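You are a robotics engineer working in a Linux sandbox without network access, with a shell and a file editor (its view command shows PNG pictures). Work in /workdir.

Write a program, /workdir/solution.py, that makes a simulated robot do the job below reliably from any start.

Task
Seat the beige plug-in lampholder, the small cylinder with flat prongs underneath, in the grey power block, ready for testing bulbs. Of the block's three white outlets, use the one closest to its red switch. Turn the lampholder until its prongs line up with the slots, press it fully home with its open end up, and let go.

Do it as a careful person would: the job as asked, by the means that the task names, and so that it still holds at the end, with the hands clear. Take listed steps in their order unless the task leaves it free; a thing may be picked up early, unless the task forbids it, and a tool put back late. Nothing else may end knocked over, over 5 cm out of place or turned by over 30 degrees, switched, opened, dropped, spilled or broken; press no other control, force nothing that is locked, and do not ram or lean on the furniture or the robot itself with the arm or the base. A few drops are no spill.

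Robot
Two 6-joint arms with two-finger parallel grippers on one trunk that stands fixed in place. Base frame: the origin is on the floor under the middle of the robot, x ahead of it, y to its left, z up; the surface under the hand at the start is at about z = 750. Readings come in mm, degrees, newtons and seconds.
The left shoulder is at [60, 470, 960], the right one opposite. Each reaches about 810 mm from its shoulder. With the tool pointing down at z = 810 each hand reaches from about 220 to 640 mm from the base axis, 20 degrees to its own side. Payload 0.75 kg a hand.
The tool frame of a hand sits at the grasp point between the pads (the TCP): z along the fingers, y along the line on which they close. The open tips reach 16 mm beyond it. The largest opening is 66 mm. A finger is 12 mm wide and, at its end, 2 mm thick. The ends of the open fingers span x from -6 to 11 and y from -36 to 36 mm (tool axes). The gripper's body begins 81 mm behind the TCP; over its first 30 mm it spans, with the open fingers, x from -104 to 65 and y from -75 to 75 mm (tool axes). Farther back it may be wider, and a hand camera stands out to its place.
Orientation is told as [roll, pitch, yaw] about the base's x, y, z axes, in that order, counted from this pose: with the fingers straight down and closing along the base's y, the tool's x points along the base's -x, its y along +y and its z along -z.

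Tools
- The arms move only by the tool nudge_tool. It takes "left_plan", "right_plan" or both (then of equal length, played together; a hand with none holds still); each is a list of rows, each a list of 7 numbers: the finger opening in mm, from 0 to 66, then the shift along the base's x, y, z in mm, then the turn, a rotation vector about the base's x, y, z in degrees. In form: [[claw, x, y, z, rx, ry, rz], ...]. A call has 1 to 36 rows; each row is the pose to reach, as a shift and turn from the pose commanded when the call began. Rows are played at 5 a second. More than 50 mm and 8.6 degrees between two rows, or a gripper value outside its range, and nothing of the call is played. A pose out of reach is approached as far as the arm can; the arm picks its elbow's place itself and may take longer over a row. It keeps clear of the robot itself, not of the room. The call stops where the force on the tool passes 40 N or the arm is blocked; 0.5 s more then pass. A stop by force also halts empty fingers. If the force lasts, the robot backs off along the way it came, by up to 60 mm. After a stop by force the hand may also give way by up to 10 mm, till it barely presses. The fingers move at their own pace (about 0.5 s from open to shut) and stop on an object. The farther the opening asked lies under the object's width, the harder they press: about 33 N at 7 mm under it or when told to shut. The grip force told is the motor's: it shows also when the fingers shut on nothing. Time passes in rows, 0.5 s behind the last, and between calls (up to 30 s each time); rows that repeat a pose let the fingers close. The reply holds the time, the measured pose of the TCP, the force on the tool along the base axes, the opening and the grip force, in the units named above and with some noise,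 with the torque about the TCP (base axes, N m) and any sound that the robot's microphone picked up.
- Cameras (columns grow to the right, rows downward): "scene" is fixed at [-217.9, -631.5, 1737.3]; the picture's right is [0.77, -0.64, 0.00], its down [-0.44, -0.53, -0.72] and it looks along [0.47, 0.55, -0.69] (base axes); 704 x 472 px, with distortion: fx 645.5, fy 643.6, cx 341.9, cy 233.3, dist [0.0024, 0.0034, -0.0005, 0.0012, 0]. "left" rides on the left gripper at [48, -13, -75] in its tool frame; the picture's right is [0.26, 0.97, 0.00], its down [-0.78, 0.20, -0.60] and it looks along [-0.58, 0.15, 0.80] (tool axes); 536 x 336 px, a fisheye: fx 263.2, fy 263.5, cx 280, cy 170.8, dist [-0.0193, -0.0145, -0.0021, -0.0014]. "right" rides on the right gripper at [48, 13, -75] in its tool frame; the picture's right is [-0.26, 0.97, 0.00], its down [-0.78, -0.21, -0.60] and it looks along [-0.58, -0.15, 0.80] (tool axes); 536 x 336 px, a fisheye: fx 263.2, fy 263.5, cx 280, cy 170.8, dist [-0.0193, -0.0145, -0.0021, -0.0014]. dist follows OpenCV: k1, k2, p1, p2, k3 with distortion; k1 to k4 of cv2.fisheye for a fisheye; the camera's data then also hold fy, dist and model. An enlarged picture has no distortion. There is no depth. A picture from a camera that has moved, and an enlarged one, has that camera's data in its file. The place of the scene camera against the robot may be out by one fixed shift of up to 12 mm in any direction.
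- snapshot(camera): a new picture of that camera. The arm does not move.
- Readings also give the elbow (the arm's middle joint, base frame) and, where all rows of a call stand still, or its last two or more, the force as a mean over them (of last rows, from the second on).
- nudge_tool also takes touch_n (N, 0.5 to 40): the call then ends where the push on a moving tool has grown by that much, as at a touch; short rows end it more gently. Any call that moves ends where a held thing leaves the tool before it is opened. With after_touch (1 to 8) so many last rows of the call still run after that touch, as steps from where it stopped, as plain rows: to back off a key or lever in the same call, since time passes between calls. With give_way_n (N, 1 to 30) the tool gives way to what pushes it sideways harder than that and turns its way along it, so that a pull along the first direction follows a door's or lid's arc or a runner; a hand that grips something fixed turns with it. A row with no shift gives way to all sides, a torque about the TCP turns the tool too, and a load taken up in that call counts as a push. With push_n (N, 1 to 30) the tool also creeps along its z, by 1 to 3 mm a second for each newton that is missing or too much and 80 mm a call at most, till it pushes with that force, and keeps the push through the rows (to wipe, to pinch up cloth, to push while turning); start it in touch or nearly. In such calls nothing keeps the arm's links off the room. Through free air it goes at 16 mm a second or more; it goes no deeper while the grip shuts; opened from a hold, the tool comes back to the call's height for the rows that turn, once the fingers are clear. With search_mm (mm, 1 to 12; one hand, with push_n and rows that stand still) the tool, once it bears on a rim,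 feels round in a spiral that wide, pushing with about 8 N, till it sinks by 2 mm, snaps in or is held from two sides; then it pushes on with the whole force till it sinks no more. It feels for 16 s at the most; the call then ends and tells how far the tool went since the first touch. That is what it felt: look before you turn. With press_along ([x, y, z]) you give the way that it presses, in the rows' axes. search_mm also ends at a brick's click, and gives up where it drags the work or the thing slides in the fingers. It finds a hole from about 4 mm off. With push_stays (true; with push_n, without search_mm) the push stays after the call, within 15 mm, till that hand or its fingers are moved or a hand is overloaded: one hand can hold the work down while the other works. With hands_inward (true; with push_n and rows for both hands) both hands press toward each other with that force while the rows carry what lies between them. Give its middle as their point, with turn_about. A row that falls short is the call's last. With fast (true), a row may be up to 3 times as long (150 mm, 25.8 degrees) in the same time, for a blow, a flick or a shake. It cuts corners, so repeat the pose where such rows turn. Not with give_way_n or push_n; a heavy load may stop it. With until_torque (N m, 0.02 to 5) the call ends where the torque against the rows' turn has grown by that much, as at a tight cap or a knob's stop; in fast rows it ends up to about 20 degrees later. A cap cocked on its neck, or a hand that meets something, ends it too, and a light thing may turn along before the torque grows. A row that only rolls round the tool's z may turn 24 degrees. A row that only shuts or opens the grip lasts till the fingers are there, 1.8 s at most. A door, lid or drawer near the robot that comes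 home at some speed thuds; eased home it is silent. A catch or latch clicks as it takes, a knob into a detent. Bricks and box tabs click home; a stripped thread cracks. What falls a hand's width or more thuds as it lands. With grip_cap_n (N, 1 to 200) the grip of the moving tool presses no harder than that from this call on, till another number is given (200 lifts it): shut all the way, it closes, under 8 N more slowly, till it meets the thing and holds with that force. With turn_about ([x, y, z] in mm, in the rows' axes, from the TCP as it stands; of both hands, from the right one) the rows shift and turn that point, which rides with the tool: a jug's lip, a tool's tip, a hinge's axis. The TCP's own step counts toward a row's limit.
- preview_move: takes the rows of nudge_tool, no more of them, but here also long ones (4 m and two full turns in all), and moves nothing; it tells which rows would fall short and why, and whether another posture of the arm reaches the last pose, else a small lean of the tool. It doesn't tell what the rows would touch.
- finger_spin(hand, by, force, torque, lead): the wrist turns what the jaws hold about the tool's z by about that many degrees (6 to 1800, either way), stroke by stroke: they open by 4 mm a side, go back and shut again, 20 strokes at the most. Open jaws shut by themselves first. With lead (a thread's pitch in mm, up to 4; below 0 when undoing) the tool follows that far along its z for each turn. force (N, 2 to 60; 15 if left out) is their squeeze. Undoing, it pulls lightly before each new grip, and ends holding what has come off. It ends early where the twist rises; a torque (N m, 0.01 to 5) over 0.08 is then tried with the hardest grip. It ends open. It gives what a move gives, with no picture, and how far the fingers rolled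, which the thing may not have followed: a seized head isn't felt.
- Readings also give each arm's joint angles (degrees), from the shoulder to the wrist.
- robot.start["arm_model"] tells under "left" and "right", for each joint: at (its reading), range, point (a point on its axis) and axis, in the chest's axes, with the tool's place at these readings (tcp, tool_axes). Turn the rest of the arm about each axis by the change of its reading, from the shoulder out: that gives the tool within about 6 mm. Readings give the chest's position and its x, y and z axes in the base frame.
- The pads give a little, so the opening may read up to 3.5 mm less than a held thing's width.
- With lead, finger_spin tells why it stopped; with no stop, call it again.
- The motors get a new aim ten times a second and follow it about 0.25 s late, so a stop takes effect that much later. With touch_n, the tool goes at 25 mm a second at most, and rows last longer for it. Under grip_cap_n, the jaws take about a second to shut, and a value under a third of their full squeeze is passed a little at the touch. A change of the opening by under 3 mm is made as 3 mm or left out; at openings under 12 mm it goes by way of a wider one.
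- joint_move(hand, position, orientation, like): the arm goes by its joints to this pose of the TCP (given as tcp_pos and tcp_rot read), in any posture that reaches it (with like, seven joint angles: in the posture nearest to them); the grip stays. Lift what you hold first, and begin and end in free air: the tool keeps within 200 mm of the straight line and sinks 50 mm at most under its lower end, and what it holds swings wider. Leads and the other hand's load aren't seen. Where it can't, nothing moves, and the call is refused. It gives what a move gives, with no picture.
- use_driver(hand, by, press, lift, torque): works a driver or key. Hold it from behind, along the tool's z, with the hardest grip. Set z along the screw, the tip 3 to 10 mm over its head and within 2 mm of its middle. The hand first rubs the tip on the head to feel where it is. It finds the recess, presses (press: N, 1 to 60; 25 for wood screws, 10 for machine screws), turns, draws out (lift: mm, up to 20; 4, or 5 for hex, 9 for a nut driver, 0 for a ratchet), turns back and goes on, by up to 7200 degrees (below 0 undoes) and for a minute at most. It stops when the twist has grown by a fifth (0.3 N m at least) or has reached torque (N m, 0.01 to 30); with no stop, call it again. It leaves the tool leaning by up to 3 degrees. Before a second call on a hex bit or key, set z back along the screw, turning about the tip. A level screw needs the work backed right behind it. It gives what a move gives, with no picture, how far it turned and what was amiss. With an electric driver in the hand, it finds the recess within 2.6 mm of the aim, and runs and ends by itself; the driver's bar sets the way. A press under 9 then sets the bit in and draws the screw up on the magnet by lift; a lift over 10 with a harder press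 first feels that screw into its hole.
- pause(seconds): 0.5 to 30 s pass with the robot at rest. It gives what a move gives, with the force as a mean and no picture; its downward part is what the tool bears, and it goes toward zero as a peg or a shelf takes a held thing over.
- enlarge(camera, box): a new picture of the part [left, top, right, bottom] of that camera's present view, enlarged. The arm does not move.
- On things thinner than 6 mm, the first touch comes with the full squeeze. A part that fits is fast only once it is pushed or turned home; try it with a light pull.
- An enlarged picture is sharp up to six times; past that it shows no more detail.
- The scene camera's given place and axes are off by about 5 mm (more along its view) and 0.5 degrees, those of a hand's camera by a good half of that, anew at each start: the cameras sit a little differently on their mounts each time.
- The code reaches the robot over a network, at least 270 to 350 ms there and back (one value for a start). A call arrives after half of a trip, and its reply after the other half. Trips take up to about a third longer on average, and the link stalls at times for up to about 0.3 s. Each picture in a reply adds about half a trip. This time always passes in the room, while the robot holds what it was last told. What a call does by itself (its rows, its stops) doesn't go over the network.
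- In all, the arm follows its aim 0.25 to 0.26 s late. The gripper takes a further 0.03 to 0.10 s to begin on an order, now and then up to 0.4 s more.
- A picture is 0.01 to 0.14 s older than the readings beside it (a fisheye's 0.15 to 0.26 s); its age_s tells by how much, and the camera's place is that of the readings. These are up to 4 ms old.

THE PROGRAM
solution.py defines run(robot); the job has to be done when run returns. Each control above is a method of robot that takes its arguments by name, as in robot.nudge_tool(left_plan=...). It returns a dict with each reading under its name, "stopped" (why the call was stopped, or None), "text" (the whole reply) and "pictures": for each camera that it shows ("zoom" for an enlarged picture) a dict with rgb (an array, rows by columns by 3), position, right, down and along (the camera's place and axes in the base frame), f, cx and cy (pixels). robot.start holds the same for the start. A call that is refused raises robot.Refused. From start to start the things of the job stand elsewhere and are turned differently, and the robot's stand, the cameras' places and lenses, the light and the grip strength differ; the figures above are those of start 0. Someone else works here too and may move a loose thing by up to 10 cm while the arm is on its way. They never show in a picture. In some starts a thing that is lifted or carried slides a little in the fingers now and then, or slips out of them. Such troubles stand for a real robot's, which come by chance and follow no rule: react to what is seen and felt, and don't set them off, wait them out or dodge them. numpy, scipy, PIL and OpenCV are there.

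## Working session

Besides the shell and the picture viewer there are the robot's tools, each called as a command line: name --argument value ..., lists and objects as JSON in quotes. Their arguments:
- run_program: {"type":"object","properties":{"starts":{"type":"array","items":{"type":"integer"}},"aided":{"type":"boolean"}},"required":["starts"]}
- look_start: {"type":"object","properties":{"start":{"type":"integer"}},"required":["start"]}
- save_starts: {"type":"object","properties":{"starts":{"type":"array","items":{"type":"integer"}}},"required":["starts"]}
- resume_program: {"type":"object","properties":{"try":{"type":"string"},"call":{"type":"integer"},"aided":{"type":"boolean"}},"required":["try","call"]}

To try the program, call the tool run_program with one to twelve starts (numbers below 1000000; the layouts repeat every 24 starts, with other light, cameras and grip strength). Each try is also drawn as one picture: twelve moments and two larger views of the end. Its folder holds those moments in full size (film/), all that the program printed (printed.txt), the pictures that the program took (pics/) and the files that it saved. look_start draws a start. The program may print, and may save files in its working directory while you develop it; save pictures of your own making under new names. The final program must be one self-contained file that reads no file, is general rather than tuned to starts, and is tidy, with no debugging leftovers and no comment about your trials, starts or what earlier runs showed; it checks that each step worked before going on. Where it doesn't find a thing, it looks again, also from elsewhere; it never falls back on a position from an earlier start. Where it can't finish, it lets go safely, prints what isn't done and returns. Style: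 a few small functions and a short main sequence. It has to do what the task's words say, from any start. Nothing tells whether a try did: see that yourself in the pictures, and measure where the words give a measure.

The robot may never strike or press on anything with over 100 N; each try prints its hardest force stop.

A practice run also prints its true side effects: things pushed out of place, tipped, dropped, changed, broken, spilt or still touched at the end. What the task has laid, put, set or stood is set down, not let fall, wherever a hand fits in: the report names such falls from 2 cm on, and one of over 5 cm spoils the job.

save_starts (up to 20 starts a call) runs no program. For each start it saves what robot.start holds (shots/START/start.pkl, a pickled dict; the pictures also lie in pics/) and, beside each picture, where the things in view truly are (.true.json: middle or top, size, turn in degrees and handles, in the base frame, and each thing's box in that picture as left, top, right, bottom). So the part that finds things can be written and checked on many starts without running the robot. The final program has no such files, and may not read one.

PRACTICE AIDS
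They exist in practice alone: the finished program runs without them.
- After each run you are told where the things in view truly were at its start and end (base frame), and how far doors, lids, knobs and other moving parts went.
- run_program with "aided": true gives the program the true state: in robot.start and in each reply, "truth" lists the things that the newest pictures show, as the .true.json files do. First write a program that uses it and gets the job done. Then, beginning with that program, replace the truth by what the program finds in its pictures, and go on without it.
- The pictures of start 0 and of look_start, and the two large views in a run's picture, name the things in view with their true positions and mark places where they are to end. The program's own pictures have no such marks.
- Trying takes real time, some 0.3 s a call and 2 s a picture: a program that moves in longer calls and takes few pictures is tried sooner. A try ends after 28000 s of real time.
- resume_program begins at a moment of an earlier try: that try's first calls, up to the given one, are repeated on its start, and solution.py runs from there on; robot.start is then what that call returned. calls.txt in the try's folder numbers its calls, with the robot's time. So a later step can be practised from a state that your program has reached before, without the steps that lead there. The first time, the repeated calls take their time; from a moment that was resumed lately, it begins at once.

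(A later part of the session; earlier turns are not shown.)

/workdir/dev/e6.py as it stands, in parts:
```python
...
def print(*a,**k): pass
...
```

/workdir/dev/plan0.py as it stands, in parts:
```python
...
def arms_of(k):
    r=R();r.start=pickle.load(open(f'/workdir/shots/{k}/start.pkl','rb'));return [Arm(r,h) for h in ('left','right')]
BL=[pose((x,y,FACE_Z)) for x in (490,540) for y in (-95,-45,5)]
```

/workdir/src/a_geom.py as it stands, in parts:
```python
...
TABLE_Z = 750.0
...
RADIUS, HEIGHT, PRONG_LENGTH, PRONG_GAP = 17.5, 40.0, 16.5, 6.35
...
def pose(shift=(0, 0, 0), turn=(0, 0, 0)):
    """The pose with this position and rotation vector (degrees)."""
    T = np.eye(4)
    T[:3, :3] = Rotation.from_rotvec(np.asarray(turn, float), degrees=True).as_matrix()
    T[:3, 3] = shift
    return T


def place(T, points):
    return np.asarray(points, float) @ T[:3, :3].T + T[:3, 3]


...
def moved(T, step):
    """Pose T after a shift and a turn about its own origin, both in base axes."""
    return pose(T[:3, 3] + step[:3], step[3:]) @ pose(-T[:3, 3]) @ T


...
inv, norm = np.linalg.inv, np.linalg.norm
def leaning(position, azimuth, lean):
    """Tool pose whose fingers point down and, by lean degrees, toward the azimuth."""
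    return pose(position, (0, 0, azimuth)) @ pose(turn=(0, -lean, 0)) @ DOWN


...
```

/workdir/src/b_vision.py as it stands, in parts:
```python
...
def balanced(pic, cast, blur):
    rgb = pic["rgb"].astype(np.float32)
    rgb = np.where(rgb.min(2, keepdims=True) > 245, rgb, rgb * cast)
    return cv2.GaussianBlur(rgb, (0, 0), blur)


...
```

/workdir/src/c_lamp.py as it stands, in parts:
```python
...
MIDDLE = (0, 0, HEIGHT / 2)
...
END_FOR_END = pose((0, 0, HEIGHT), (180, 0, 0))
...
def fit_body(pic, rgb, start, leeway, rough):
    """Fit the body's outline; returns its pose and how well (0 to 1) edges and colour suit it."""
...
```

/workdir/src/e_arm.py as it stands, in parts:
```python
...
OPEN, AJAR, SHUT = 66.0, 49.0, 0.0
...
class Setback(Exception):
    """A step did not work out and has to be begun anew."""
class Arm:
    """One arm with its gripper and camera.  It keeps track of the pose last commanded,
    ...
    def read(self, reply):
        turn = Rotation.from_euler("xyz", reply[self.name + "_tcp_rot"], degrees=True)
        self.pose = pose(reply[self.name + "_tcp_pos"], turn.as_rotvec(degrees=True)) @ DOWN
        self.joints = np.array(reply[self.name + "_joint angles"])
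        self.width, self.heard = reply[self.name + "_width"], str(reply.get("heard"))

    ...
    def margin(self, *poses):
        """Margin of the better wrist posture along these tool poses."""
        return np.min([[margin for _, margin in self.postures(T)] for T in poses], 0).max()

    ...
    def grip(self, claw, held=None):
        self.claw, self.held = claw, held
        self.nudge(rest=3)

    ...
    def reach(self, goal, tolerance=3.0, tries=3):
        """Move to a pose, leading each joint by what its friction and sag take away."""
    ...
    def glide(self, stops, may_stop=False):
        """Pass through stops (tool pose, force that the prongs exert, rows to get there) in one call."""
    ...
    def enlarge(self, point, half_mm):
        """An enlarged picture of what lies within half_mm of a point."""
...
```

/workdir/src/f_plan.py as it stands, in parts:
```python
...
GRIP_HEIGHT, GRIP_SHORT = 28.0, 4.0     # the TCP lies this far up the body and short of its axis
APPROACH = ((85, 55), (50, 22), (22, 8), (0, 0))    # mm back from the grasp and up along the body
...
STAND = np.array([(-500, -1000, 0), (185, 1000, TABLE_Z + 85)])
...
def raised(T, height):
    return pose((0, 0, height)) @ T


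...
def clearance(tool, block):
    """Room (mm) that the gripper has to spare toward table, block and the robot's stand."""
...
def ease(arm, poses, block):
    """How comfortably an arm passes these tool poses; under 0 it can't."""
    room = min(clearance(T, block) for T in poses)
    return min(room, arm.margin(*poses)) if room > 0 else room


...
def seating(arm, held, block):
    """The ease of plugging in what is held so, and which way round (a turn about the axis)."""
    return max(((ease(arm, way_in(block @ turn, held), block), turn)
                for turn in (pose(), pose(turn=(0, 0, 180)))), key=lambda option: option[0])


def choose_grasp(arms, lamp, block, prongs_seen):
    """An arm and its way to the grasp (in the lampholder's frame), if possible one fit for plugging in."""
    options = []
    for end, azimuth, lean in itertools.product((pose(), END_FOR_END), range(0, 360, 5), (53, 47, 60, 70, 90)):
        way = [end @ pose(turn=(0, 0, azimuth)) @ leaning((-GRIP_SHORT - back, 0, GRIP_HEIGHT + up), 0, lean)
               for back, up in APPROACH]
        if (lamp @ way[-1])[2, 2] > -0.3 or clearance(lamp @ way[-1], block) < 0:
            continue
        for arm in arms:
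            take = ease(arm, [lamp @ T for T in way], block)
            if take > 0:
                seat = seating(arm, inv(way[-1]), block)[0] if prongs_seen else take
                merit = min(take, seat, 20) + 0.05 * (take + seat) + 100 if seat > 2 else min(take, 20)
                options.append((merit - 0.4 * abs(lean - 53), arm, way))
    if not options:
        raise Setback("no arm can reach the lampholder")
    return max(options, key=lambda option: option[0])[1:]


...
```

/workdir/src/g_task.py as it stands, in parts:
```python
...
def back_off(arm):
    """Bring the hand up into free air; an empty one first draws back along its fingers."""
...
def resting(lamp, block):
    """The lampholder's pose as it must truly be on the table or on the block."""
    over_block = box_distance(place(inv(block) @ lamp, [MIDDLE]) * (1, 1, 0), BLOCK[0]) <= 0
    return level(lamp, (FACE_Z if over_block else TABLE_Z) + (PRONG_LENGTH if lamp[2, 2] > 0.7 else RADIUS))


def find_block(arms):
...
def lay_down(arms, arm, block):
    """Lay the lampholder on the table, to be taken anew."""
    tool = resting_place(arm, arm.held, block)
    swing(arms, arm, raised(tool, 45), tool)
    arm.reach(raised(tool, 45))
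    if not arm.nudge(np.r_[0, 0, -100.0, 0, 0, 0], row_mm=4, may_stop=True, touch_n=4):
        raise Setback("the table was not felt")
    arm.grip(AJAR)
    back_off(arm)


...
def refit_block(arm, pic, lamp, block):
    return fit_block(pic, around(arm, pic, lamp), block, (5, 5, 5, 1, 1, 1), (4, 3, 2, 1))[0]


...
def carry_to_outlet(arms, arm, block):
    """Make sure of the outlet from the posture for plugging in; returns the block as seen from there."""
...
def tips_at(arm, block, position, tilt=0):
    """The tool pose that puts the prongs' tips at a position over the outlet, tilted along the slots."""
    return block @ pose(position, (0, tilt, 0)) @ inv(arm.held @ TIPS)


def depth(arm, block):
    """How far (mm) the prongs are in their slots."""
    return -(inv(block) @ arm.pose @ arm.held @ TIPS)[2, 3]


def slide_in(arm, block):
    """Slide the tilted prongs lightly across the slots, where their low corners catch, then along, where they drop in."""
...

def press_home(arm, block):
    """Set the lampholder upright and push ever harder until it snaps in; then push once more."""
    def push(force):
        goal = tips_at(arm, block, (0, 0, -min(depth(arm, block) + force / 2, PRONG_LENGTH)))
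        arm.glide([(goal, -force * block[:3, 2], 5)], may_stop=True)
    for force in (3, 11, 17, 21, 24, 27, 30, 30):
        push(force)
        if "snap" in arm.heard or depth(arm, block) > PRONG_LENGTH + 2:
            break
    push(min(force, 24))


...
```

```bash
cd /workdir && cat mk.sh v.sh dev/dbg.py dev/plan0.py dev/plan1.py dev/show.py; ls runs | tail -30; ls dev
```

```text
#!/bin/bash
# mk.sh experiment.py [checkpoint.pkl]
cd /workdir; cat src/*.py $1 dev/dbg.py > solution.py
if [ -n "$2" ]; then echo "STATES=['$(base64 -w0 $2)']" >> solution.py; fi
python3 -c "import ast;ast.parse(open('solution.py').read())"
#!/bin/bash
grep -v '^see_held\|^fit_block' /workdir/runs/$1*/verbose.txt | grep "${2:-.}" | uniq | cut -c1-220 | sed 's/   */ /g'


# ---- development only
import pickle, traceback
np.set_printoptions(suppress=True, precision=1, linewidth=200)
CALLS=[0];LOG=[];TRUTH={};VERB=open('verbose.txt','w')
def say(*a): print(*a,file=VERB,flush=True)
class Proxy:
    def __init__(s,r): s._r=r;s.start=r.start;s.Refused=r.Refused
    def __getattr__(s,n):
        f=getattr(s._r,n)
        def g(**k):
            CALLS[0]+=1
            o=f(**k)
            for t in o.get('truth') or []: TRUTH[t['name']]=t
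            if 'time' in o:
                h=k.get('hand') or ('left' if 'left_plan' in k else 'right')
                last=k.get(h+'_plan',[None])[-1]
                say('   ',CALLS[0],n[:5],h[0],o['time'],'step',None if last is None else np.round(last,1),{a:b for a,b in k.items() if 'plan' not in a and a not in('hand','like','orientation','position')} or '','->',o[h+'_tcp_pos'],o[h+'_tcp_rot'],'F',o[h+'_contact_force'],'w',o[h+'_width'],o['stopped'] or '','HEARD '+o['heard'] if o.get('heard') else '')
                LOG.append(('move',h,n,k,{a:b for a,b in o.items() if a not in('pictures',)}))
            elif n=='snapshot': LOG.append(('snapshot',o['pictures'][k['camera']],lamp_truth()))
            return o
        return g
def lamp_truth():
    t=TRUTH.get('plug-in lampholder');return t and (t['centre'],t['yaw'],t['tilt'])
def short(x):
    if isinstance(x,np.ndarray) and x.shape==(4,4): return f"[{x[:3,3]} z{np.round(x[:3,2]*100)} yaw{np.degrees(np.arctan2(x[1,1],x[0,1])):.0f}]"
    if isinstance(x,(tuple,list)): return ' '.join(short(y) for y in x)
    if isinstance(x,Arm): return x.name
    if isinstance(x,dict): return 'pic'
    if isinstance(x,(float,np.floating)): return f'{x:.2f}'
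    return str(x)
def trace(name,keep=False):
    f=globals()[name]
    def g(*a,**k):
        before=a[0].held if name=='see_held' else None
        try: r=f(*a,**k)
        except Setback as e: say(name,'SETBACK',e);raise
        shown={'choose_grasp':lambda:(r[0],a[1]@r[1][-1],a[3],'take',ease(r[0],[a[1]@T for T in r[1]],a[2]),'seat',_seating(r[0],inv(r[1][-1]),a[2])[0]),'see_held':lambda:(r,a[0].held)}.get(name,lambda:r)()
        say(name,short(shown),*(('truth',lamp_truth()) if keep else ()))
        if keep: LOG.append((name,[x for x in a if isinstance(x,(dict,tuple,int)) or isinstance(x,np.ndarray) and x.size<20]+([before,a[0].cast] if name=='see_held' else []),shown,lamp_truth()))
        return r
    globals()[name]=g
_seating=seating
for n in ['see_resting','see_held','fit_block']: trace(n,True)
for n in ['find_block','find_lampholder','choose_grasp','take','lay_down','sits_flush','plug_in','carry_to_outlet','slide_in','press_home']: trace(n)
_see_both=see_both;_depth=depth;_fit_body=fit_body
def see_both(arm,block):
    block=_see_both(arm,block);r=inv(block)@arm.pose@arm.held@TIPS
    say('REL tips',r[:3,3],'rot',difference(pose(),r)[3:],'lag',np.delete(arm.angles(arm.command)-arm.angles(arm.pose),2),lamp_truth())
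    return block
def depth(arm,block):
    r=inv(block)@arm.pose@arm.held@TIPS;say('DEPTH',r[:3,3],'rot',difference(pose(),r)[3:],lamp_truth());return _depth(arm,block)
_run=run
def run(robot):
    try: _run(Proxy(robot))
    except Exception: print(traceback.format_exc()[-700:]);say(traceback.format_exc())
    finally: pickle.dump(LOG,open('log.pkl','wb'))
exec(open('/workdir/dev/load.py').read());exec(open('/workdir/src/g_task.py').read())
class R: pass
def arms_of(k):
    r=R();r.start=pickle.load(open(f'/workdir/shots/{k}/start.pkl','rb'));return [Arm(r,h) for h in ('left','right')]
BL=[pose((x,y,FACE_Z)) for x in (490,540) for y in (-95,-45,5)]
exec(open('/workdir/dev/plan0.py').read())
from multiprocessing import Pool
from collections import Counter
A=arms_of(7)
def dip(arm,a,b):
    arm.joints=np.array([26,-5,0,103,0,83,5.]);arm.joints=arm.posture(raised(a[0],max(0,SAFE_Z-a[0][2,3])),*a)
    q0=arm.angles(raised(a[-1],SAFE_Z-a[-1][2,3]));arm.joints=q0;q1=arm.posture(raised(b[0],SAFE_Z-b[0][2,3]),*b)
    return SAFE_Z-min(arm.tool_pose(q)[2,3] for q in np.linspace(q0,q1,12))
def one(seed):
    r=np.random.default_rng(seed);block=BL[r.integers(6)]
    x,y=r.uniform(220,block[0,3]-62),r.uniform(-170,230)
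    lamp=pose((x,y,TABLE_Z+RADIUS),(0,0,r.uniform(0,360)))@pose(turn=(0,90,0))@pose((0,0,-20),(0,0,r.uniform(0,180)))
    out=[]
    for n in range(4):
        try: arm,way=choose_grasp(A,lamp,block,True)
        except Setback: return out+['none'],(x,y,lamp[:2,2].round(1),block[:2,3]),0
        held=inv(way[-1]);e,turn=seating(arm,held,block);tools=[lamp@T for T in way]
        if e>0: return out+['seat'],round(e),dip(arm,tools,way_in(block,held@turn))
        tool=resting_place(arm,held,block);out.append('lay' if ease(arm,[raised(tool,60),tool],block)>0 else 'badlay')
        lamp=resting(tool@held,block)
    return out,0,0
if __name__=='__main__':
    t=time.time();R=Pool(2).map(one,range(160));print(Counter(' '.join(r[0]) for r in R),time.time()-t)
    print([r[1] for r in R if r[0][-1]=='none']);print('dips',np.percentile([r[2] for r in R],[50,80,90,95,100]));print('ease',np.percentile([r[1] for r in R if r[0][-1]=='seat'],[5,10,25,50]))
import sys
exec(open('/workdir/dev/load.py').read())
SH=[p+(0,y,0) for y in OUTLETS_Y for p in [PLATE]+HOLES]
def items(run): return pickle.load(open(glob.glob(f'/workdir/runs/{run}*/log.pkl')[0],'rb'))
def overlays(run,kinds,mount=None):
    out=[];L=items(run);cur=None
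    for e in L:
        if e[0]=='move':
            o=e[4];h=e[1];cur=pose(o[h+'_tcp_pos'],Rotation.from_euler('xyz',o[h+'_tcp_rot'],degrees=True).as_rotvec(degrees=True))@DOWN
        if e[0] not in kinds or cur is None: continue
        if e[0]=='see_held': pic=e[2][0];im=draw(pic,cur@e[2][1],[BODY]+PRONGS)
        if e[0]=='see_resting': pic=e[1][0];im=draw(pic,e[2][0],[BODY]+PRONGS)
        if e[0]=='fit_block': pic=e[1][0];im=draw(pic,e[2][0],SH,convex=False)
        out.append(np.ascontiguousarray(im[::-1,::-1]))
    return out
if __name__=='__main__':
    ims=overlays(sys.argv[1],sys.argv[2].split(','));print(len(ims))
    if len(sys.argv)>3: ims=[ims[int(i)] for i in sys.argv[3].split(',')]
    montage(ims,3 if len(ims)<=6 else 4,scale=1 if len(ims)<=6 else .7)
009_start1
009_start12
009_start16
009_start19
009_start4
009_start7
010_start16
011_start12
011_start16
011_start4
012_start16
013_start7
014_start7
015_start19
015_start7
016_start1
016_start19
016_start2
016_start7
017_start7
018_start7
019_start7
020_start7
021_start19
022_start1
022_start2
022_start4
023_start4
024_start4
025_start4
base.py
dbg.py
e1.py
e2.py
e3.py
e4.py
e5.py
e6.py
e7.py
e8.py
evrest.py
fitk.py
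lag.py
load.py
mkset.py
plan0.py
plan1.py
r1.py
r2.py
r3.py
r4.py
r5.py
r6.py
r7.py
r_common.py
show.py
x1.py
x2.py
```

```bash
cd /workdir && cat dev/load.py && cat > dev/plan2.py <<'E'
exec(open('/workdir/dev/plan0.py').read())
A=arms_of(7)
for block in BL:
  print('block',block[:2,3])
  for arm in A:
    for lean in (47,53,60,70):
      row=[]
      for az in range(-90,90,10):
        T=pose(turn=(0,0,az))@leaning((-GRIP_SHORT,0,GRIP_HEIGHT),0,lean)
        row.append(seating(arm,inv(T),block)[0])
      print(arm.name[0],lean,' '.join('%3d'%v if v>0 else '  .' for v in row))
print('az  ',' '.join('%3d'%v for v in range(-90,90,10)))
E
python3 dev/plan2.py
```

```text
import pickle,glob,time
for f in sorted(glob.glob('/workdir/src/[a-f]_*.py')): exec(open(f).read())
np.set_printoptions(suppress=True,precision=2,linewidth=200)
def draw(pic,T,shapes,im=None,col=(0,255,0),convex=True,gain=1):
    im=np.ascontiguousarray((pic['rgb']*float(gain)).clip(0,255).astype(np.uint8)) if im is None else im
    for s in shapes:
        p=project(pic,place(T,hull(pic,T,s) if convex else s)).clip(-1e4,1e4)
        cv2.polylines(im,[np.round(p*8).astype(np.int32)],True,col,1,cv2.LINE_AA,3)
    return im
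def montage(ims,cols,out='/workdir/m.png',scale=1):
    h=max(i.shape[0] for i in ims);w=max(i.shape[1] for i in ims)
    ims=[np.pad(i,((0,h-i.shape[0]),(0,w-i.shape[1]),(0,0))) for i in ims]
    while len(ims)%cols: ims.append(np.zeros_like(ims[0]))
    m=np.vstack([np.hstack(ims[i:i+cols]) for i in range(0,len(ims),cols)])
    cv2.imwrite(out,cv2.resize(m[...,::-1],None,fx=scale,fy=scale,interpolation=cv2.INTER_AREA))
block [490. -95.]
l 47   .   3   6   4   5   7   4   .   .   .   .   .   .   .   .   .   .   .
l 53   .   4   8   .   .   9   6   1   .   .   .   .   .   .   .   .   .   .
l 60   .   5   7   0   .   6   6   2   .   .   .   .   .   .   .   .   .   .
l 70   .   .   .   .   8   7   5   1   .   .   .   .   .   .   .   .   .   .
r 47  17  17  14   8   0   7  13  12  10  10  10  12   2   .   0   9  17  17
r 53   8   7   7   6   .   4  11  11  10  10  11  12   7   3   6  13   7   7
r 60   4   .   .   3   .   2   9  10  10  10  11  13  16   9   9   7   .   .
r 70   .   .   .   .   .   .   5   9   9  10  12  14  11   .   .   .   .   .
block [490. -45.]
l 47   7  12  11   1   .   7  14  11   7   1   .   .   .   .   .   .   .   1
l 53   8  12  11   0   .   2  13  11   8   1   .   .   .   .   .   .   .   1
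l 60   7   7   7   5   0   5  12  10   7   1   .   .   .   .   .   .   .   1
l 70   .   .   .   .  11  11  10   9   5   .   .   .   .   .   .   .   .   .
r 47  17  14   9   1   .   .   2   9  10  10  10  12   6   .   .   5  16  17
r 53   8   7   7   .   .   .   0   8  10  10  11  12   8   0   0   8   7   7
r 60   4   .   .   .   .   .   .   6  10  10  11  13  15   9   9   7   .   .
r 70   .   .   .   .   .   .   .   2   9  10  12  14  11   .   .   .   .   .
block [490.   5.]
l 47  14  17  13   2   .   0  10  12  10  10   7   .   .   .   .   .   3   9
l 53  14  17  15   5   .   .  10  11  10  10   6   .   .   .   .   .   2   9
l 60   7   7   7   7   6   7  12  10  10  10   5   .   .   .   .   .   0   7
l 70   .   .   .   .  11  11  10   9   9   8   2   .   .   .   .   .   .   .
r 47  13   8   1   .   .   .   .   .   4  10  10  12  11   2   .   2  13  17
r 53   8   7   0   .   .   .   .   .   4  10  11  12  10   0   .   4   7   7
r 60   4   .   .   .   .   .   .   .   3   9  11  13  14   7   5   7   .   .
r 70   .   .   .   .   .   .   .   .   0   6  11  14  11   .   .   .   .   .
block [540. -95.]
l 47   .   .   .   .   .   .   .   .   .   .   .   .   .   .   .   .   .   .
l 53   .   .   .   1   .   1   .   .   .   .   .   .   .   .   .   .   .   .
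l 60   .   .   .   2   .   2   .   .   .   .   .   .   .   .   .   .   .   .
l 70   .   .   .   .   1   2   .   .   .   .   .   .   .   .   .   .   .   .
r 47  15  10   3   .   .   .   6  12  10  10  10   9   .   .   2  12  17  17
r 53   8   7   1   .   .   .   4  11  10  10  11  11   2   .   5  15   7   7
r 60   4   .   .   .   .   .   2   9  10  10  11  13  11   9   9   7   .   .
r 70   .   .   .   .   .   .   .   6   9  10  12  14  11   .   .   .   .   .
block [540. -45.]
l 47   .   1   6   7   1   7   8   4   .   .   .   .   .   .   .   .   .   .
l 53   .   3   7   3   .   2   9   6   0   .   .   .   .   .   .   .   .   .
l 60   .   3   7   6   .   0   9   6   1   .   .   .   .   .   .   .   .   .
l 70   .   .   .   .   9   9   8   5   .   .   .   .   .   .   .   .   .   .
r 47  10   4   .   .   .   .   .   1   8  10  10  12   5   .   .   9  17  14
r 53   8   3   .   .   .   .   .   1   8  10  11  12   4   .   1  11   7   7
r 60   4   .   .   .   .   .   .   .   7  10  11  13   9   4   7   7   .   .
r 70   .   .   .   .   .   .   .   .   4   9  12  14  11   .   .   .   .   .
block [540.   5.]
l 47   5  10  13   7   .   1  10  12  10   6   .   .   .   .   .   .   .   .
l 53   5  10  14   7   .   .   7  11  10   6   .   .   .   .   .   .   .   .
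l 60   4   7   7   7   2   1   9  10  10   5   .   .   .   .   .   .   .   .
l 70   .   .   .   .  11  11  10   9   8   3   .   .   .   .   .   .   .   .
r 47   3   .   .   .   .   .   .   .   .   3   9  12  12   2   .   7  12   8
r 53   3   .   .   .   .   .   .   .   .   4   9  12   8   .   .   6   7   7
r 60   3   .   .   .   .   .   .   .   .   3   9  12   9   0   1   7   .   .
r 70   .   .   .   .   .   .   .   .   .   1   7  10  11   .   .   .   .   .
az   -90 -80 -70 -60 -50 -40 -30 -20 -10   0  10  20  30  40  50  60  70  80
```

```bash
cd /workdir && python3 - <<'E'
import json,glob
for k in range(24):
    f=glob.glob(f'shots/{k}/pics/*scene.true.json')
    if not f: continue
    t=json.load(open(f[0]))
    t=t if isinstance(t,list) else t.get('things',t)
    L=[x for x in t if 'lampholder' in x['name']]
    O=[x for x in t if 'outlet' in x['name']]
    print(k,[(x['centre'],x['yaw'],x['tilt']) for x in L],[(x['name'],x.get('centre') or x.get('top')) for x in O if 'right' in x['name']])
E
```

```text
0 [([311.0, -73.0, 778.0], 176.0, 0)] [('right bench outlet', [490.0, -95.0, 781.0])]
1 [([225.0, -52.0, 778.0], 27.0, 0)] [('right bench outlet', [490.0, -45.0, 781.0])]
2 [([229.0, 37.0, 778.0], 173.0, 0)] [('right bench outlet', [540.0, -95.0, 781.0])]
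3 [([241.0, 167.0, 778.0], -149.0, 0)] [('right bench outlet', [490.0, 5.0, 781.0])]Traceback (most recent call last):
  File "<stdin>", line 9, in <module>
KeyError: 'yaw'
```

```bash
cd /workdir && python3 - <<'E'
import json,glob
for k in range(24):
    f=glob.glob(f'shots/{k}/pics/*scene.true.json')
    if not f: continue
    t=json.load(open(f[0]))
    t=t if isinstance(t,list) else t.get('things',t)
    L=[x for x in t if 'lampholder' in x['name']]
    O=[x for x in t if 'outlet' in x['name']]
    print(k,[(x['centre'],x.get('yaw'),x.get('tilt')) for x in L],[(x.get('centre') or x.get('top')) for x in O if 'right' in x['name']])
print(L)
E
```

```text
0 [([311.0, -73.0, 778.0], 176.0, 0)] [[490.0, -95.0, 781.0]]
1 [([225.0, -52.0, 778.0], 27.0, 0)] [[490.0, -45.0, 781.0]]
2 [([229.0, 37.0, 778.0], 173.0, 0)] [[540.0, -95.0, 781.0]]
3 [([241.0, 167.0, 778.0], -149.0, 0)] [[490.0, 5.0, 781.0]]
4 [([348.0, 67.0, 778.0], 150.0, 0), ([529.0, 453.0, 767.0], None, None)] [[490.0, -45.0, 781.0]]
5 [([308.0, 123.0, 778.0], 27.0, 0)] [[490.0, -45.0, 781.0]]
6 [([273.0, -58.0, 778.0], 160.0, 0)] [[490.0, 5.0, 781.0]]
7 [([335.0, -16.0, 778.0], 94.0, 0)] [[540.0, -45.0, 781.0]]
8 [([367.0, 94.0, 778.0], -129.0, 0), ([529.0, 453.0, 767.0], None, None)] [[490.0, -45.0, 781.0]]
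9 [([332.0, 71.0, 778.0], -57.0, 0)] [[490.0, 5.0, 781.0]]
10 [([385.0, 167.0, 778.0], -40.0, 0), ([529.0, 503.0, 767.0], None, None)] [[490.0, 5.0, 781.0]]
11 [([416.0, 81.0, 778.0], -33.0, 0)] [[540.0, 5.0, 781.0]]
12 [([452.0, 8.0, 778.0], 111.0, 0)] [[540.0, 5.0, 781.0]]
13 [([419.0, -23.0, 778.0], 28.0, 0), ([529.0, 403.0, 767.0], None, None)] [[490.0, -95.0, 781.0]]
14 [([232.0, 33.0, 778.0], 32.0, 0), ([529.0, 403.0, 767.0], None, None)] [[490.0, -95.0, 781.0]]
15 [([375.0, -35.0, 778.0], -112.0, 0)] [[490.0, 5.0, 781.0]]
16 [([461.0, -76.0, 778.0], 161.0, 0)] [[540.0, -45.0, 781.0]]
17 [([339.0, 120.0, 778.0], 164.0, 0)] [[490.0, -45.0, 781.0]]
18 [([237.0, -83.0, 778.0], 4.0, 0)] [[490.0, -95.0, 781.0]]
19 [([375.0, 40.0, 778.0], 106.0, 0), ([529.0, 403.0, 767.0], None, None)] [[490.0, -95.0, 781.0]]
20 [([385.0, -8.0, 778.0], -60.0, 0)] [[540.0, 5.0, 781.0]]
21 [([344.0, -108.0, 778.0], -119.0, 0)] [[540.0, -45.0, 781.0]]
22 [([316.0, 99.0, 778.0], 11.0, 0)] [[490.0, -45.0, 781.0]]
23 [([228.0, -120.0, 778.0], -96.0, 0)] [[490.0, -95.0, 781.0]]
[{'name': 'plug-in lampholder', 'centre': [228.0, -120.0, 778.0], 'size': [35.0, 35.0, 57.0], 'yaw': -96.0, 'tilt': 0, 'foot_top_z': [750.0, 807.0], 'box': [276, 324, 305, 371]}]
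```

```bash
cd /workdir && python3 - <<'E'
s=open('src/f_plan.py').read()
i=s.index('def choose_grasp')
s=s[:i]+'''def way_to_grasp(azimuth, lean):
    """Tool poses, in the lampholder's frame, that lead to a grasp of it."""
    return [pose(turn=(0, 0, azimuth)) @ leaning((-GRIP_SHORT - back, 0, GRIP_HEIGHT + up), 0, lean)
            for back, up in APPROACH]


def merit(arm, lamp, way, block, prongs_seen=True):
    """Under 0 for a grasp that can't be had, over 100 for one that also suits plugging in."""
    take = ease(arm, [lamp @ T for T in way], block)
    seat = seating(arm, inv(way[-1]), block)[0] if prongs_seen and take > 0 else take
    return 100 + min(take, seat, 20) + 0.05 * (take + seat) if take > 0 and seat > 2 else min(take, 20)


def choose_grasp(arms, lamp, block, prongs_seen):
    """An arm and its way to the best grasp."""
    options = []
    for end, azimuth, lean in itertools.product((pose(), END_FOR_END), range(0, 360, 5), (53, 47, 60, 70, 90)):
        way = [end @ T for T in way_to_grasp(azimuth, lean)]
        if (lamp @ way[-1])[2, 2] < -0.3 and clearance(lamp @ way[-1], block) > 0:
            scores = [(merit(arm, lamp, way, block, prongs_seen), arm) for arm in arms]
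            options += [(score - 0.4 * abs(lean - 53), arm, way) for score, arm in scores if score > 0]
    if not options:
        raise Setback("no arm can reach the lampholder")
    return max(options, key=lambda option: option[0])[1:]


def resting_place(arms, arm, block):
    """The tool pose that lays what is held before the block, so that a good grasp comes from above."""
    def worth(lamp):
        tool = lamp @ inv(arm.held)
        lay = ease(arm, [raised(tool, 60), tool], block)
        if lay <= 0:
            return lay
        way = way_to_grasp(np.degrees(np.arctan2(-lamp[2, 1], -lamp[2, 0])), 53)
        return min(lay, 8) + max(0, *(merit(other, lamp, way, block) for other in arms))
    spot = (STAND[1, 0] + block[0, 3]) / 2 - 15, 0, TABLE_Z + RADIUS
    options = [pose(spot, (0, 0, azimuth)) @ pose(turn=(0, -90, 0)) @ pose(np.negative(MIDDLE), (0, 0, roll))
               for azimuth in range(0, 360, 20) for roll in range(0, 360, 10)]
    return max(options, key=worth) @ inv(arm.held)
'''
open('src/f_plan.py','w').write(s)
s=open('src/g_task.py').read()
s=s.replace("tool = resting_place(arm, arm.held, block)","tool = resting_place(arms, arm, block)")
open('src/g_task.py','w').write(s)
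s=open('dev/plan1.py').read()
s=s.replace("tool=resting_place(arm,held,block)","arm.held=held;tool=resting_place(A,arm,block)")
open('dev/plan1.py','w').write(s)
E
timeout 570 python3 dev/plan1.py
```

```text
Counter({'seat': 88, 'lay seat': 64, 'lay lay seat': 4, 'lay lay lay lay': 2, 'none': 1, 'lay lay lay seat': 1}) 39.137048959732056
[(223.51578541155777, 222.32042710771032, array([-0.2, -1. ]), array([490.,   5.]))]
dips [26.16 48.18 52.22 54.86 59.03]
ease [3.  4.6 7.  9. ]
```

```bash
cd /workdir && cat > dev/plan3.py <<'E'
exec(open('/workdir/dev/plan1.py').read().split("if __name__")[0])
R=Pool(2).map(one,range(160))
for seed,r0 in enumerate(R):
  if r0[0].count('lay')>1:
    r=np.random.default_rng(seed);block=BL[r.integers(6)]
    x,y=r.uniform(220,block[0,3]-62),r.uniform(-170,230)
    lamp=pose((x,y,TABLE_Z+RADIUS),(0,0,r.uniform(0,360)))@pose(turn=(0,90,0))@pose((0,0,-20),(0,0,r.uniform(0,180)))
    print(seed,block[:2,3])
    for n in range(4):
        arm,way=choose_grasp(A,lamp,block,True);held=inv(way[-1]);e,_=seating(arm,held,block)
        print('  lamp',lamp[:2,3].round(),lamp[:2,2].round(1),'top az',np.degrees(np.arctan2(-lamp[2,1],-lamp[2,0])).round(),arm.name,'fingers',way[-1][:3,2],'az',np.degrees(np.arctan2(way[-1][1,2],way[-1][0,2])).round(),'merit',round(merit(arm,lamp,way,block)),'seat',round(e))
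        if e>0: break
        arm.held=held;lamp=resting(resting_place(A,arm,block)@held,block)
E
timeout 570 python3 dev/plan3.py
```

```text
23 [490. -95.]
  lamp [ 338. -132.] [0.8 0.7] top az -118.0 right fingers [-0.46 -0.65  0.6 ] az -125.0 merit 8 seat -115
  lamp [319. -20.] [0.2 1. ] top az -130.0 left fingers [-0.56 -0.66 -0.5 ] az -130.0 merit 20 seat -48
  lamp [307. -13.] [0.8 0.6] top az -120.0 left fingers [-0.5  -0.71 -0.5 ] az -125.0 merit 17 seat -41
  lamp [307. -13.] [0.8 0.6] top az -120.0 left fingers [-0.5  -0.71 -0.5 ] az -125.0 merit 17 seat -41
32 [540.   5.]
  lamp [376. -37.] [-0.4  0.9] top az -124.0 right fingers [-0.5  -0.71  0.5 ] az -125.0 merit 20 seat -110
  lamp [344. -20.] [0.2 1. ] top az -120.0 left fingers [-0.43 -0.75 -0.5 ] az -120.0 merit 20 seat -26
  lamp [363.  13.] [-0.8 -0.6] top az -120.0 right fingers [-0.4  -0.69 -0.6 ] az -120.0 merit 108 seat 7
47 [490. -95.]
  lamp [361.   4.] [0.8 0.6] top az -174.0 right fingers [-0.86 -0.08  0.5 ] az -175.0 merit 18 seat -110
  lamp [319. -20.] [0.2 1. ] top az -180.0 left fingers [-0.87  0.   -0.5 ] az 180.0 merit 20 seat -16
  lamp [307. -13.] [0.8 0.6] top az -180.0 left fingers [-0.86  0.08 -0.5 ] az 175.0 merit 17 seat -16
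  lamp [307. -13.] [0.8 0.6] top az 180.0 left fingers [-0.86  0.08 -0.5 ] az 175.0 merit 17 seat -16
63 [490.   5.]
  lamp [446. -91.] [-1. -0.] top az -36.0 right fingers [ 0.71 -0.5  -0.5 ] az -35.0 merit 20 seat -24
  lamp [319.  20.] [ 0.2 -1. ] top az -30.0 right fingers [ 0.75 -0.43 -0.5 ] az -30.0 merit 20 seat -16
  lamp [319.  20.] [ 0.2 -1. ] top az -20.0 right fingers [ 0.79 -0.14 -0.6 ] az -10.0 merit 105 seat 4
119 [490.   5.]
  lamp [360. 142.] [0.6 0.8] top az -136.0 left fingers [-0.61 -0.61 -0.5 ] az -135.0 merit 20 seat -29
  lamp [312. -17.] [0.5 0.9] top az -130.0 left fingers [-0.56 -0.66 -0.5 ] az -130.0 merit 20 seat -21
  lamp [312. -17.] [0.5 0.9] top az -120.0 left fingers [-0.27 -0.75 -0.6 ] az -110.0 merit 103 seat 2
127 [540. -95.]
  lamp [257. -40.] [ 0.8 -0.5] top az -57.0 right fingers [ 0.43 -0.75 -0.5 ] az -60.0 merit 20 seat -16
  lamp [344.  20.] [ 0.2 -1. ] top az -50.0 right fingers [ 0.56 -0.66 -0.5 ] az -50.0 merit 20 seat -18
  lamp [344.  20.] [ 0.2 -1. ] top az -40.0 right fingers [ 0.69 -0.4  -0.6 ] az -30.0 merit 106 seat 5
130 [540. -45.]
  lamp [257. -59.] [-0.8  0.6] top az -136.0 right fingers [-0.61 -0.61  0.5 ] az -135.0 merit 20 seat -110
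  lamp [344. -20.] [0.2 1. ] top az -130.0 left fingers [-0.56 -0.66 -0.5 ] az -130.0 merit 20 seat -55
  lamp [338. -17.] [0.5 0.9] top az -120.0 left fingers [-0.43 -0.75 -0.5 ] az -120.0 merit 18 seat -39
  lamp [363.  13.] [-0.8 -0.6] top az -120.0 right fingers [-0.4  -0.69 -0.6 ] az -120.0 merit 109 seat 11
```

```bash
cd /workdir && cat > dev/plan3.py <<'E'
exec(open('/workdir/dev/plan1.py').read().split("if __name__")[0])
block=BL[0]
for held_lean in (53,60,70):
  print('lean',held_lean)
  for arm in A:
    arm.held=inv(way_to_grasp(-130,held_lean)[-1])
    spot = (STAND[1, 0] + block[0, 3]) / 2 - 15, 0, TABLE_Z + RADIUS
    row=[];row2=[];row3=[]
    for azimuth in range(-180,180,20):
        best=[]
        for roll in range(0,360,5):
            lamp=pose(spot, (0, 0, azimuth)) @ pose(turn=(0, -90, 0)) @ pose(np.negative(MIDDLE), (0, 0, roll))
            tool=lamp@inv(arm.held);best.append((ease(arm,[raised(tool,60),tool],block),clearance(tool,block),arm.margin(tool)))
        b=max(best);row.append(b[0]);row2.append(sum(x[0]>0 for x in best));row3.append(b[1])
    print(arm.name[0],' '.join('%4d'%v for v in row));print(' ',' '.join('%4d'%v for v in row2));print(' ',' '.join('%4d'%v for v in row3))
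print(' ',' '.join('%4d'%v for v in range(-180,180,20)))
E
timeout 570 python3 dev/plan3.py
```

```text
lean 53
l   -3   -2   11   11   11    9    3   -4  -24  -33  -24   -4    0   -6   -6   -6   -6   -2
     0    0    7    7    7    5    4    0    0    0    0    0    0    0    0    0    0    0
    -3   -2   11   11   11    9    7   -4  -24  -33  -24   -4    1   -6   -6   -6   -6   -2
r   -3   -2   -6   -6   -6   -6    0   -4  -24  -33  -24   -4    3    9   11   11   11   -2
     0    0    0    0    0    0    0    0    0    0    0    0    4    5    7    7    7    0
    -3   -2   -6   -6   -6   -6    1   -4  -24  -33  -24   -4    7    9   11   11   11   -2
lean 60
l    0    3   17   20   25   16    8    0  -14  -19  -14    0    2    0    0    0    0    0
     0    2    5    5    5    5    4    0    0    0    0    0    1    0    0    0    0    0
     0    3   17   26   26   17    8    0  -14  -19  -14    0    8    0    0    0    0    0
r    0    0    0    0    0    0    2    0  -14  -19  -14    0    8   16   25   20   16    3
     0    0    0    0    0    0    1    0    0    0    0    0    4    5    5    5    5    2
     0    0    0    0    0    0    8    0  -14  -19  -14    0    8   17   26   26   16    3
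lean 70
l    7   13   16   20   24   21    7   13   -1   -3   -1    8    7    3   -1   -1   -1    3
     3    5    5    5    5    5    3    5    0    0    0    5    3    1    0    0    0    2
    16   16   16   25   25   25    7   13   -1   -3   -1    8    7    7   -1   -1   -1    7
r    7    3   -1   -1   -1    3    7    8   -1   -3   -1   13    7   21   24   20   16   13
     3    2    0    0    0    2    3    5    0    0    0    5    3    5    5    5    5    5
    16    7   -1   -1   -1    7    7    8   -1   -3   -1   13    7   25   25   25   16   16
  -180 -160 -140 -120 -100  -80  -60  -40  -20    0   20   40   60   80  100  120  140  160
```

```bash
cd /workdir && sed -i 's|spot = (STAND\[1, 0\] + block\[0, 3\]) / 2 - 15, 0, TABLE_Z + RADIUS|spot = block[0, 3] - 115, 0, TABLE_Z + RADIUS|' src/f_plan.py && timeout 570 python3 dev/plan1.py
```

```text
Counter({'seat': 88, 'lay seat': 60, 'lay lay lay lay': 6, 'lay lay seat': 4, 'lay lay lay seat': 1, 'none': 1}) 42.031952142715454
[(223.51578541155777, 222.32042710771032, array([-0.2, -1. ]), array([490.,   5.]))]
dips [25.13 44.01 49.53 53.15 59.03]
ease [3. 4. 7. 9.]
```

```bash
cd /workdir && cat > dev/plan4.py <<'E'
exec(open('/workdir/dev/plan1.py').read().split("if __name__")[0])
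R=Pool(2).map(one,range(160))
for seed,r0 in enumerate(R):
  if r0[0].count('lay')>2:
    r=np.random.default_rng(seed);block=BL[r.integers(6)]
    x,y=r.uniform(220,block[0,3]-62),r.uniform(-170,230)
    lamp=pose((x,y,TABLE_Z+RADIUS),(0,0,r.uniform(0,360)))@pose(turn=(0,90,0))@pose((0,0,-20),(0,0,r.uniform(0,180)))
    print(seed,block[:2,3])
    for n in range(3):
        arm,way=choose_grasp(A,lamp,block,True);held=inv(way[-1]);e,_=seating(arm,held,block)
        print('  lamp',lamp[:2,3].round(),lamp[:2,2].round(1),'top az',np.degrees(np.arctan2(-lamp[2,1],-lamp[2,0])).round(),arm.name,'fz',way[-1][2,2].round(2),'az',np.degrees(np.arctan2(way[-1][1,2],way[-1][0,2])).round(),'merit',round(merit(arm,lamp,way,block)),'seat',round(e))
        if e>0: break
        arm.held=held;lamp=resting(resting_place(A,arm,block)@held,block)
E
timeout 570 python3 dev/plan4.py; sed -i 's|spot = (STAND.*|spot=375,0,TABLE_Z+RADIUS|' dev/plan3.py; python3 dev/plan3.py | awk 'NR%7==1||NR%7==2||NR%7==5'
```

```text
25 [540. -95.]
  lamp [234. -98.] [-0.7  0.7] top az -0.0 right fz 0.6 az 15.0 merit 0 seat -115
  lamp [422. -20.] [0.2 1. ] top az 20.0 right fz 0.5 az 20.0 merit 19 seat -110
  lamp [422. -20.] [0.2 1. ] top az 30.0 right fz 0.5 az 30.0 merit 19 seat -110
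32 [540.   5.]
  lamp [376. -37.] [-0.4  0.9] top az -124.0 right fz 0.5 az -125.0 merit 20 seat -110
  lamp [422. -20.] [0.2 1. ] top az -120.0 right fz 0.5 az -120.0 merit 19 seat -110
  lamp [422. -20.] [0.2 1. ] top az -110.0 right fz 0.5 az -110.0 merit 19 seat -110
58 [540. -95.]
  lamp [442. -92.] [0.3 1. ] top az -152.0 right fz 0.5 az -150.0 merit 20 seat -110
  lamp [422. -20.] [0.2 1. ] top az -140.0 right fz 0.5 az -140.0 merit 19 seat -110
  lamp [422. -20.] [0.2 1. ] top az -130.0 right fz 0.5 az -130.0 merit 19 seat -110
70 [540. -95.]
  lamp [387. -37.] [ 1.  -0.2] top az -133.0 right fz 0.5 az -130.0 merit 19 seat -110
  lamp [422. -20.] [0.2 1. ] top az -120.0 right fz 0.5 az -120.0 merit 19 seat -110
  lamp [422. -20.] [0.2 1. ] top az -110.0 right fz 0.5 az -110.0 merit 19 seat -110
106 [540. -95.]
  lamp [ 250. -125.] [-1.   0.2] top az -174.0 right fz 0.5 az -175.0 merit 20 seat -110
  lamp [422. -20.] [0.2 1. ] top az -180.0 right fz 0.5 az -180.0 merit 19 seat -110
  lamp [422. -20.] [0.2 1. ] top az -180.0 right fz 0.5 az -180.0 merit 19 seat -110
130 [540. -45.]
  lamp [257. -59.] [-0.8  0.6] top az -136.0 right fz 0.5 az -135.0 merit 20 seat -110
  lamp [422. -20.] [0.2 1. ] top az -130.0 right fz 0.5 az -130.0 merit 19 seat -110
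  lamp [422. -20.] [0.2 1. ] top az -120.0 right fz 0.5 az -120.0 merit 19 seat -110
136 [540.   5.]
  lamp [ 252. -138.] [-0.7  0.7] top az -150.0 right fz 0.5 az -145.0 merit 15 seat -110
  lamp [422. -20.] [0.2 1. ] top az -140.0 right fz 0.5 az -140.0 merit 19 seat -110
  lamp [422. -20.] [0.2 1. ] top az -130.0 right fz 0.5 az -130.0 merit 19 seat -110
lean 53
l   -6   -6    7   11   11   11    6    9   11   11    9    4   -6   -6   -6   -4   -8   -8
r   -6   -6   -6   -6   -6   -6   -6    4    9   11   11    9    6   11   11   -4   -8   -8
lean 60
l    0    3   10   17   20   17   10   17   22   17   13    7    0    0    0    0    0    0
r    0    0    0    0    0    0    0    8   13   17   22   17   10   17   20    3    0    0
lean 70
l    1    7   12   16   18   21    7   16   20   16   14    8    4   -1   -1   -1   -1   -1
r    1   -1   -1   -1   -1   -1    4    8   14   16   20   16    7   21   18   16   12    7
  -180 -160 -140 -120 -100  -80  -60  -40  -20    0   20   40   60   80  100  120  140  160
```

```bash
cd /workdir && python3 - <<'E'
s=open('src/f_plan.py').read()
s=s.replace("""            options += [(score - 0.4 * abs(lean - 53), arm, way) for score, arm in scores if score > 0]
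""","""            # Leaning fingers suit plugging in; upright ones can turn a lying lampholder farthest.
            options += [(score - 0.4 * abs(lean - (53 if score > 100 else 90)), arm, way)
                        for score, arm in scores if score > 0]
""")
open('src/f_plan.py','w').write(s)
E
timeout 570 python3 dev/plan1.py;timeout 570 python3 dev/plan4.py
```

```text
Counter({'seat': 88, 'lay seat': 65, 'lay lay seat': 6, 'none': 1}) 40.52261161804199
[(223.51578541155777, 222.32042710771032, array([-0.2, -1. ]), array([490.,   5.]))]
dips [24.78 44.24 49.46 52.55 59.03]
ease [3.  4.8 7.  9. ]
```

```bash
cd /workdir && python3 - <<'E'
s=open('src/g_task.py').read()
i=s.index('def press_home')
s=s[:i]+'''def push(arm, block, force):
    """Hold the lampholder upright and push it into the outlet."""
    goal = tips_at(arm, block, (0, 0, -min(depth(arm, block) + force / 2, PRONG_LENGTH)))
    arm.glide([(goal, -force * block[:3, 2], 5)], may_stop=True)


def insert(arms, arm, block):
    """Get the prongs well into their slots; returns the block as that arm sees it."""
    block = slide_in(arm, carry_to_outlet(arms, arm, block))
    for force in (3, 11):
        push(arm, block, force)
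    if depth(arm, block) < 6:
        raise Setback("the prongs do not sink into the slots")
    return block


def press_home(arm, block):
    """Push ever harder until the lampholder snaps in; then push once more."""
    for force in (17, 21, 24, 27, 30, 30):
        push(arm, block, force)
        if "snap" in arm.heard or depth(arm, block) > PRONG_LENGTH + 2:
            break
    push(arm, block, min(force, 24))


def let_go(arm):
    """Ease the push, open the fingers a little and draw them back."""
    arm.glide([(arm.pose, np.zeros(3), 6)], may_stop=True)
    arm.grip(AJAR)
    arm.reach(moved(arm.pose, np.r_[-35 * arm.pose[:3, 2] + (0, 0, 12), 0, 0, 0]), tries=1)


def see_gap(arm, block):
    """The block's pose, and the gap (mm) that shows under the lampholder standing in its outlet."""
    pic = arm.enlarge(place(block, MIDDLE), 50)
    rgb = balanced(pic, arm.cast, 1.2)
    lamp, quality = max((fit_body(pic, rgb, raised(block, gap), (5, 5, 5, 3, 3, 3), False) for gap in (0, 3, 6)),
                        key=lambda fit: fit[1])
    if quality < 0.3:
        raise Setback("the lampholder does not show in the outlet")
    block = refit_block(arm, pic, lamp, block)
    foot, eye = place(inv(block), [lamp[:3, 3], pic["position"]])
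    sight = foot - eye      # distance along the line of sight is the least certain: take it from the outlet
    return block, foot[2] - sight[2] * (foot[:2] @ sight[:2]) / (sight[:2] @ sight[:2])


def finish(arm, block):
    """Press the lampholder home, let go and look; take hold again while a gap shows under it."""
    held = arm.held
    for attempt in range(3):
        press_home(arm, block)
        let_go(arm)
        block, gap = see_gap(arm, block)
        if gap < 1.5:
            return
        if attempt < 2:
            arm.reach(raised(block, gap) @ inv(held), 2)
            arm.grip(SHUT, inv(arm.pose) @ raised(block, gap))
    raise Setback("the lampholder does not go fully home")


# ---------------------------------------------------------------- the job

def holder(arms):
    """The arm that still has the lampholder, if any; a hand that has lost it is opened."""
    for arm in arms:
        if arm.held is not None and arm.width < 25:
            arm.grip(OPEN)
    return next((arm for arm in arms if arm.held is not None), None)


def fetch_and_insert(robot, arms):
    """Begin anew after each setback, with a fresh grasp if need be; returns the arm and the block."""
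    block, misses = None, 0
    for tries_left in reversed(range(10)):
        try:
            arm = holder(arms)
            if arm is None and tries_left > 1:
                block, misses = find_block(arms), 0
                arm = take(arms, block)
            if arm is None:
                break
            room, turn = seating(arm, arm.held, block)
            arm.held = arm.held @ turn
            if room > 0 and misses < 2 and tries_left > 1:
                misses += 1
                return arm, insert(arms, arm, block)
            lay_down(arms, arm, block)
        except (Setback, robot.Refused) as trouble:
            print("Setback:", trouble)
    raise Setback("the lampholder could not be put into the outlet")


def run(robot):
    arms = [Arm(robot, "left"), Arm(robot, "right")]
    try:
        finish(*fetch_and_insert(robot, arms))
        print("The lampholder is plugged in.")
    except (Setback, robot.Refused) as trouble:
        print("Not done:", trouble)
    for arm in arms:
        with contextlib.suppress(Setback, robot.Refused):
            if arm.held is not None:
                let_go(arm)
            back_off(arm)
'''
open('src/g_task.py','w').write(s)
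s=open('dev/dbg.py').read()
s=s.replace("'sits_flush','plug_in'","'see_gap','insert','finish'")
open('dev/dbg.py','w').write(s)
E
./mk.sh /dev/null
```

```text
(no output)
```

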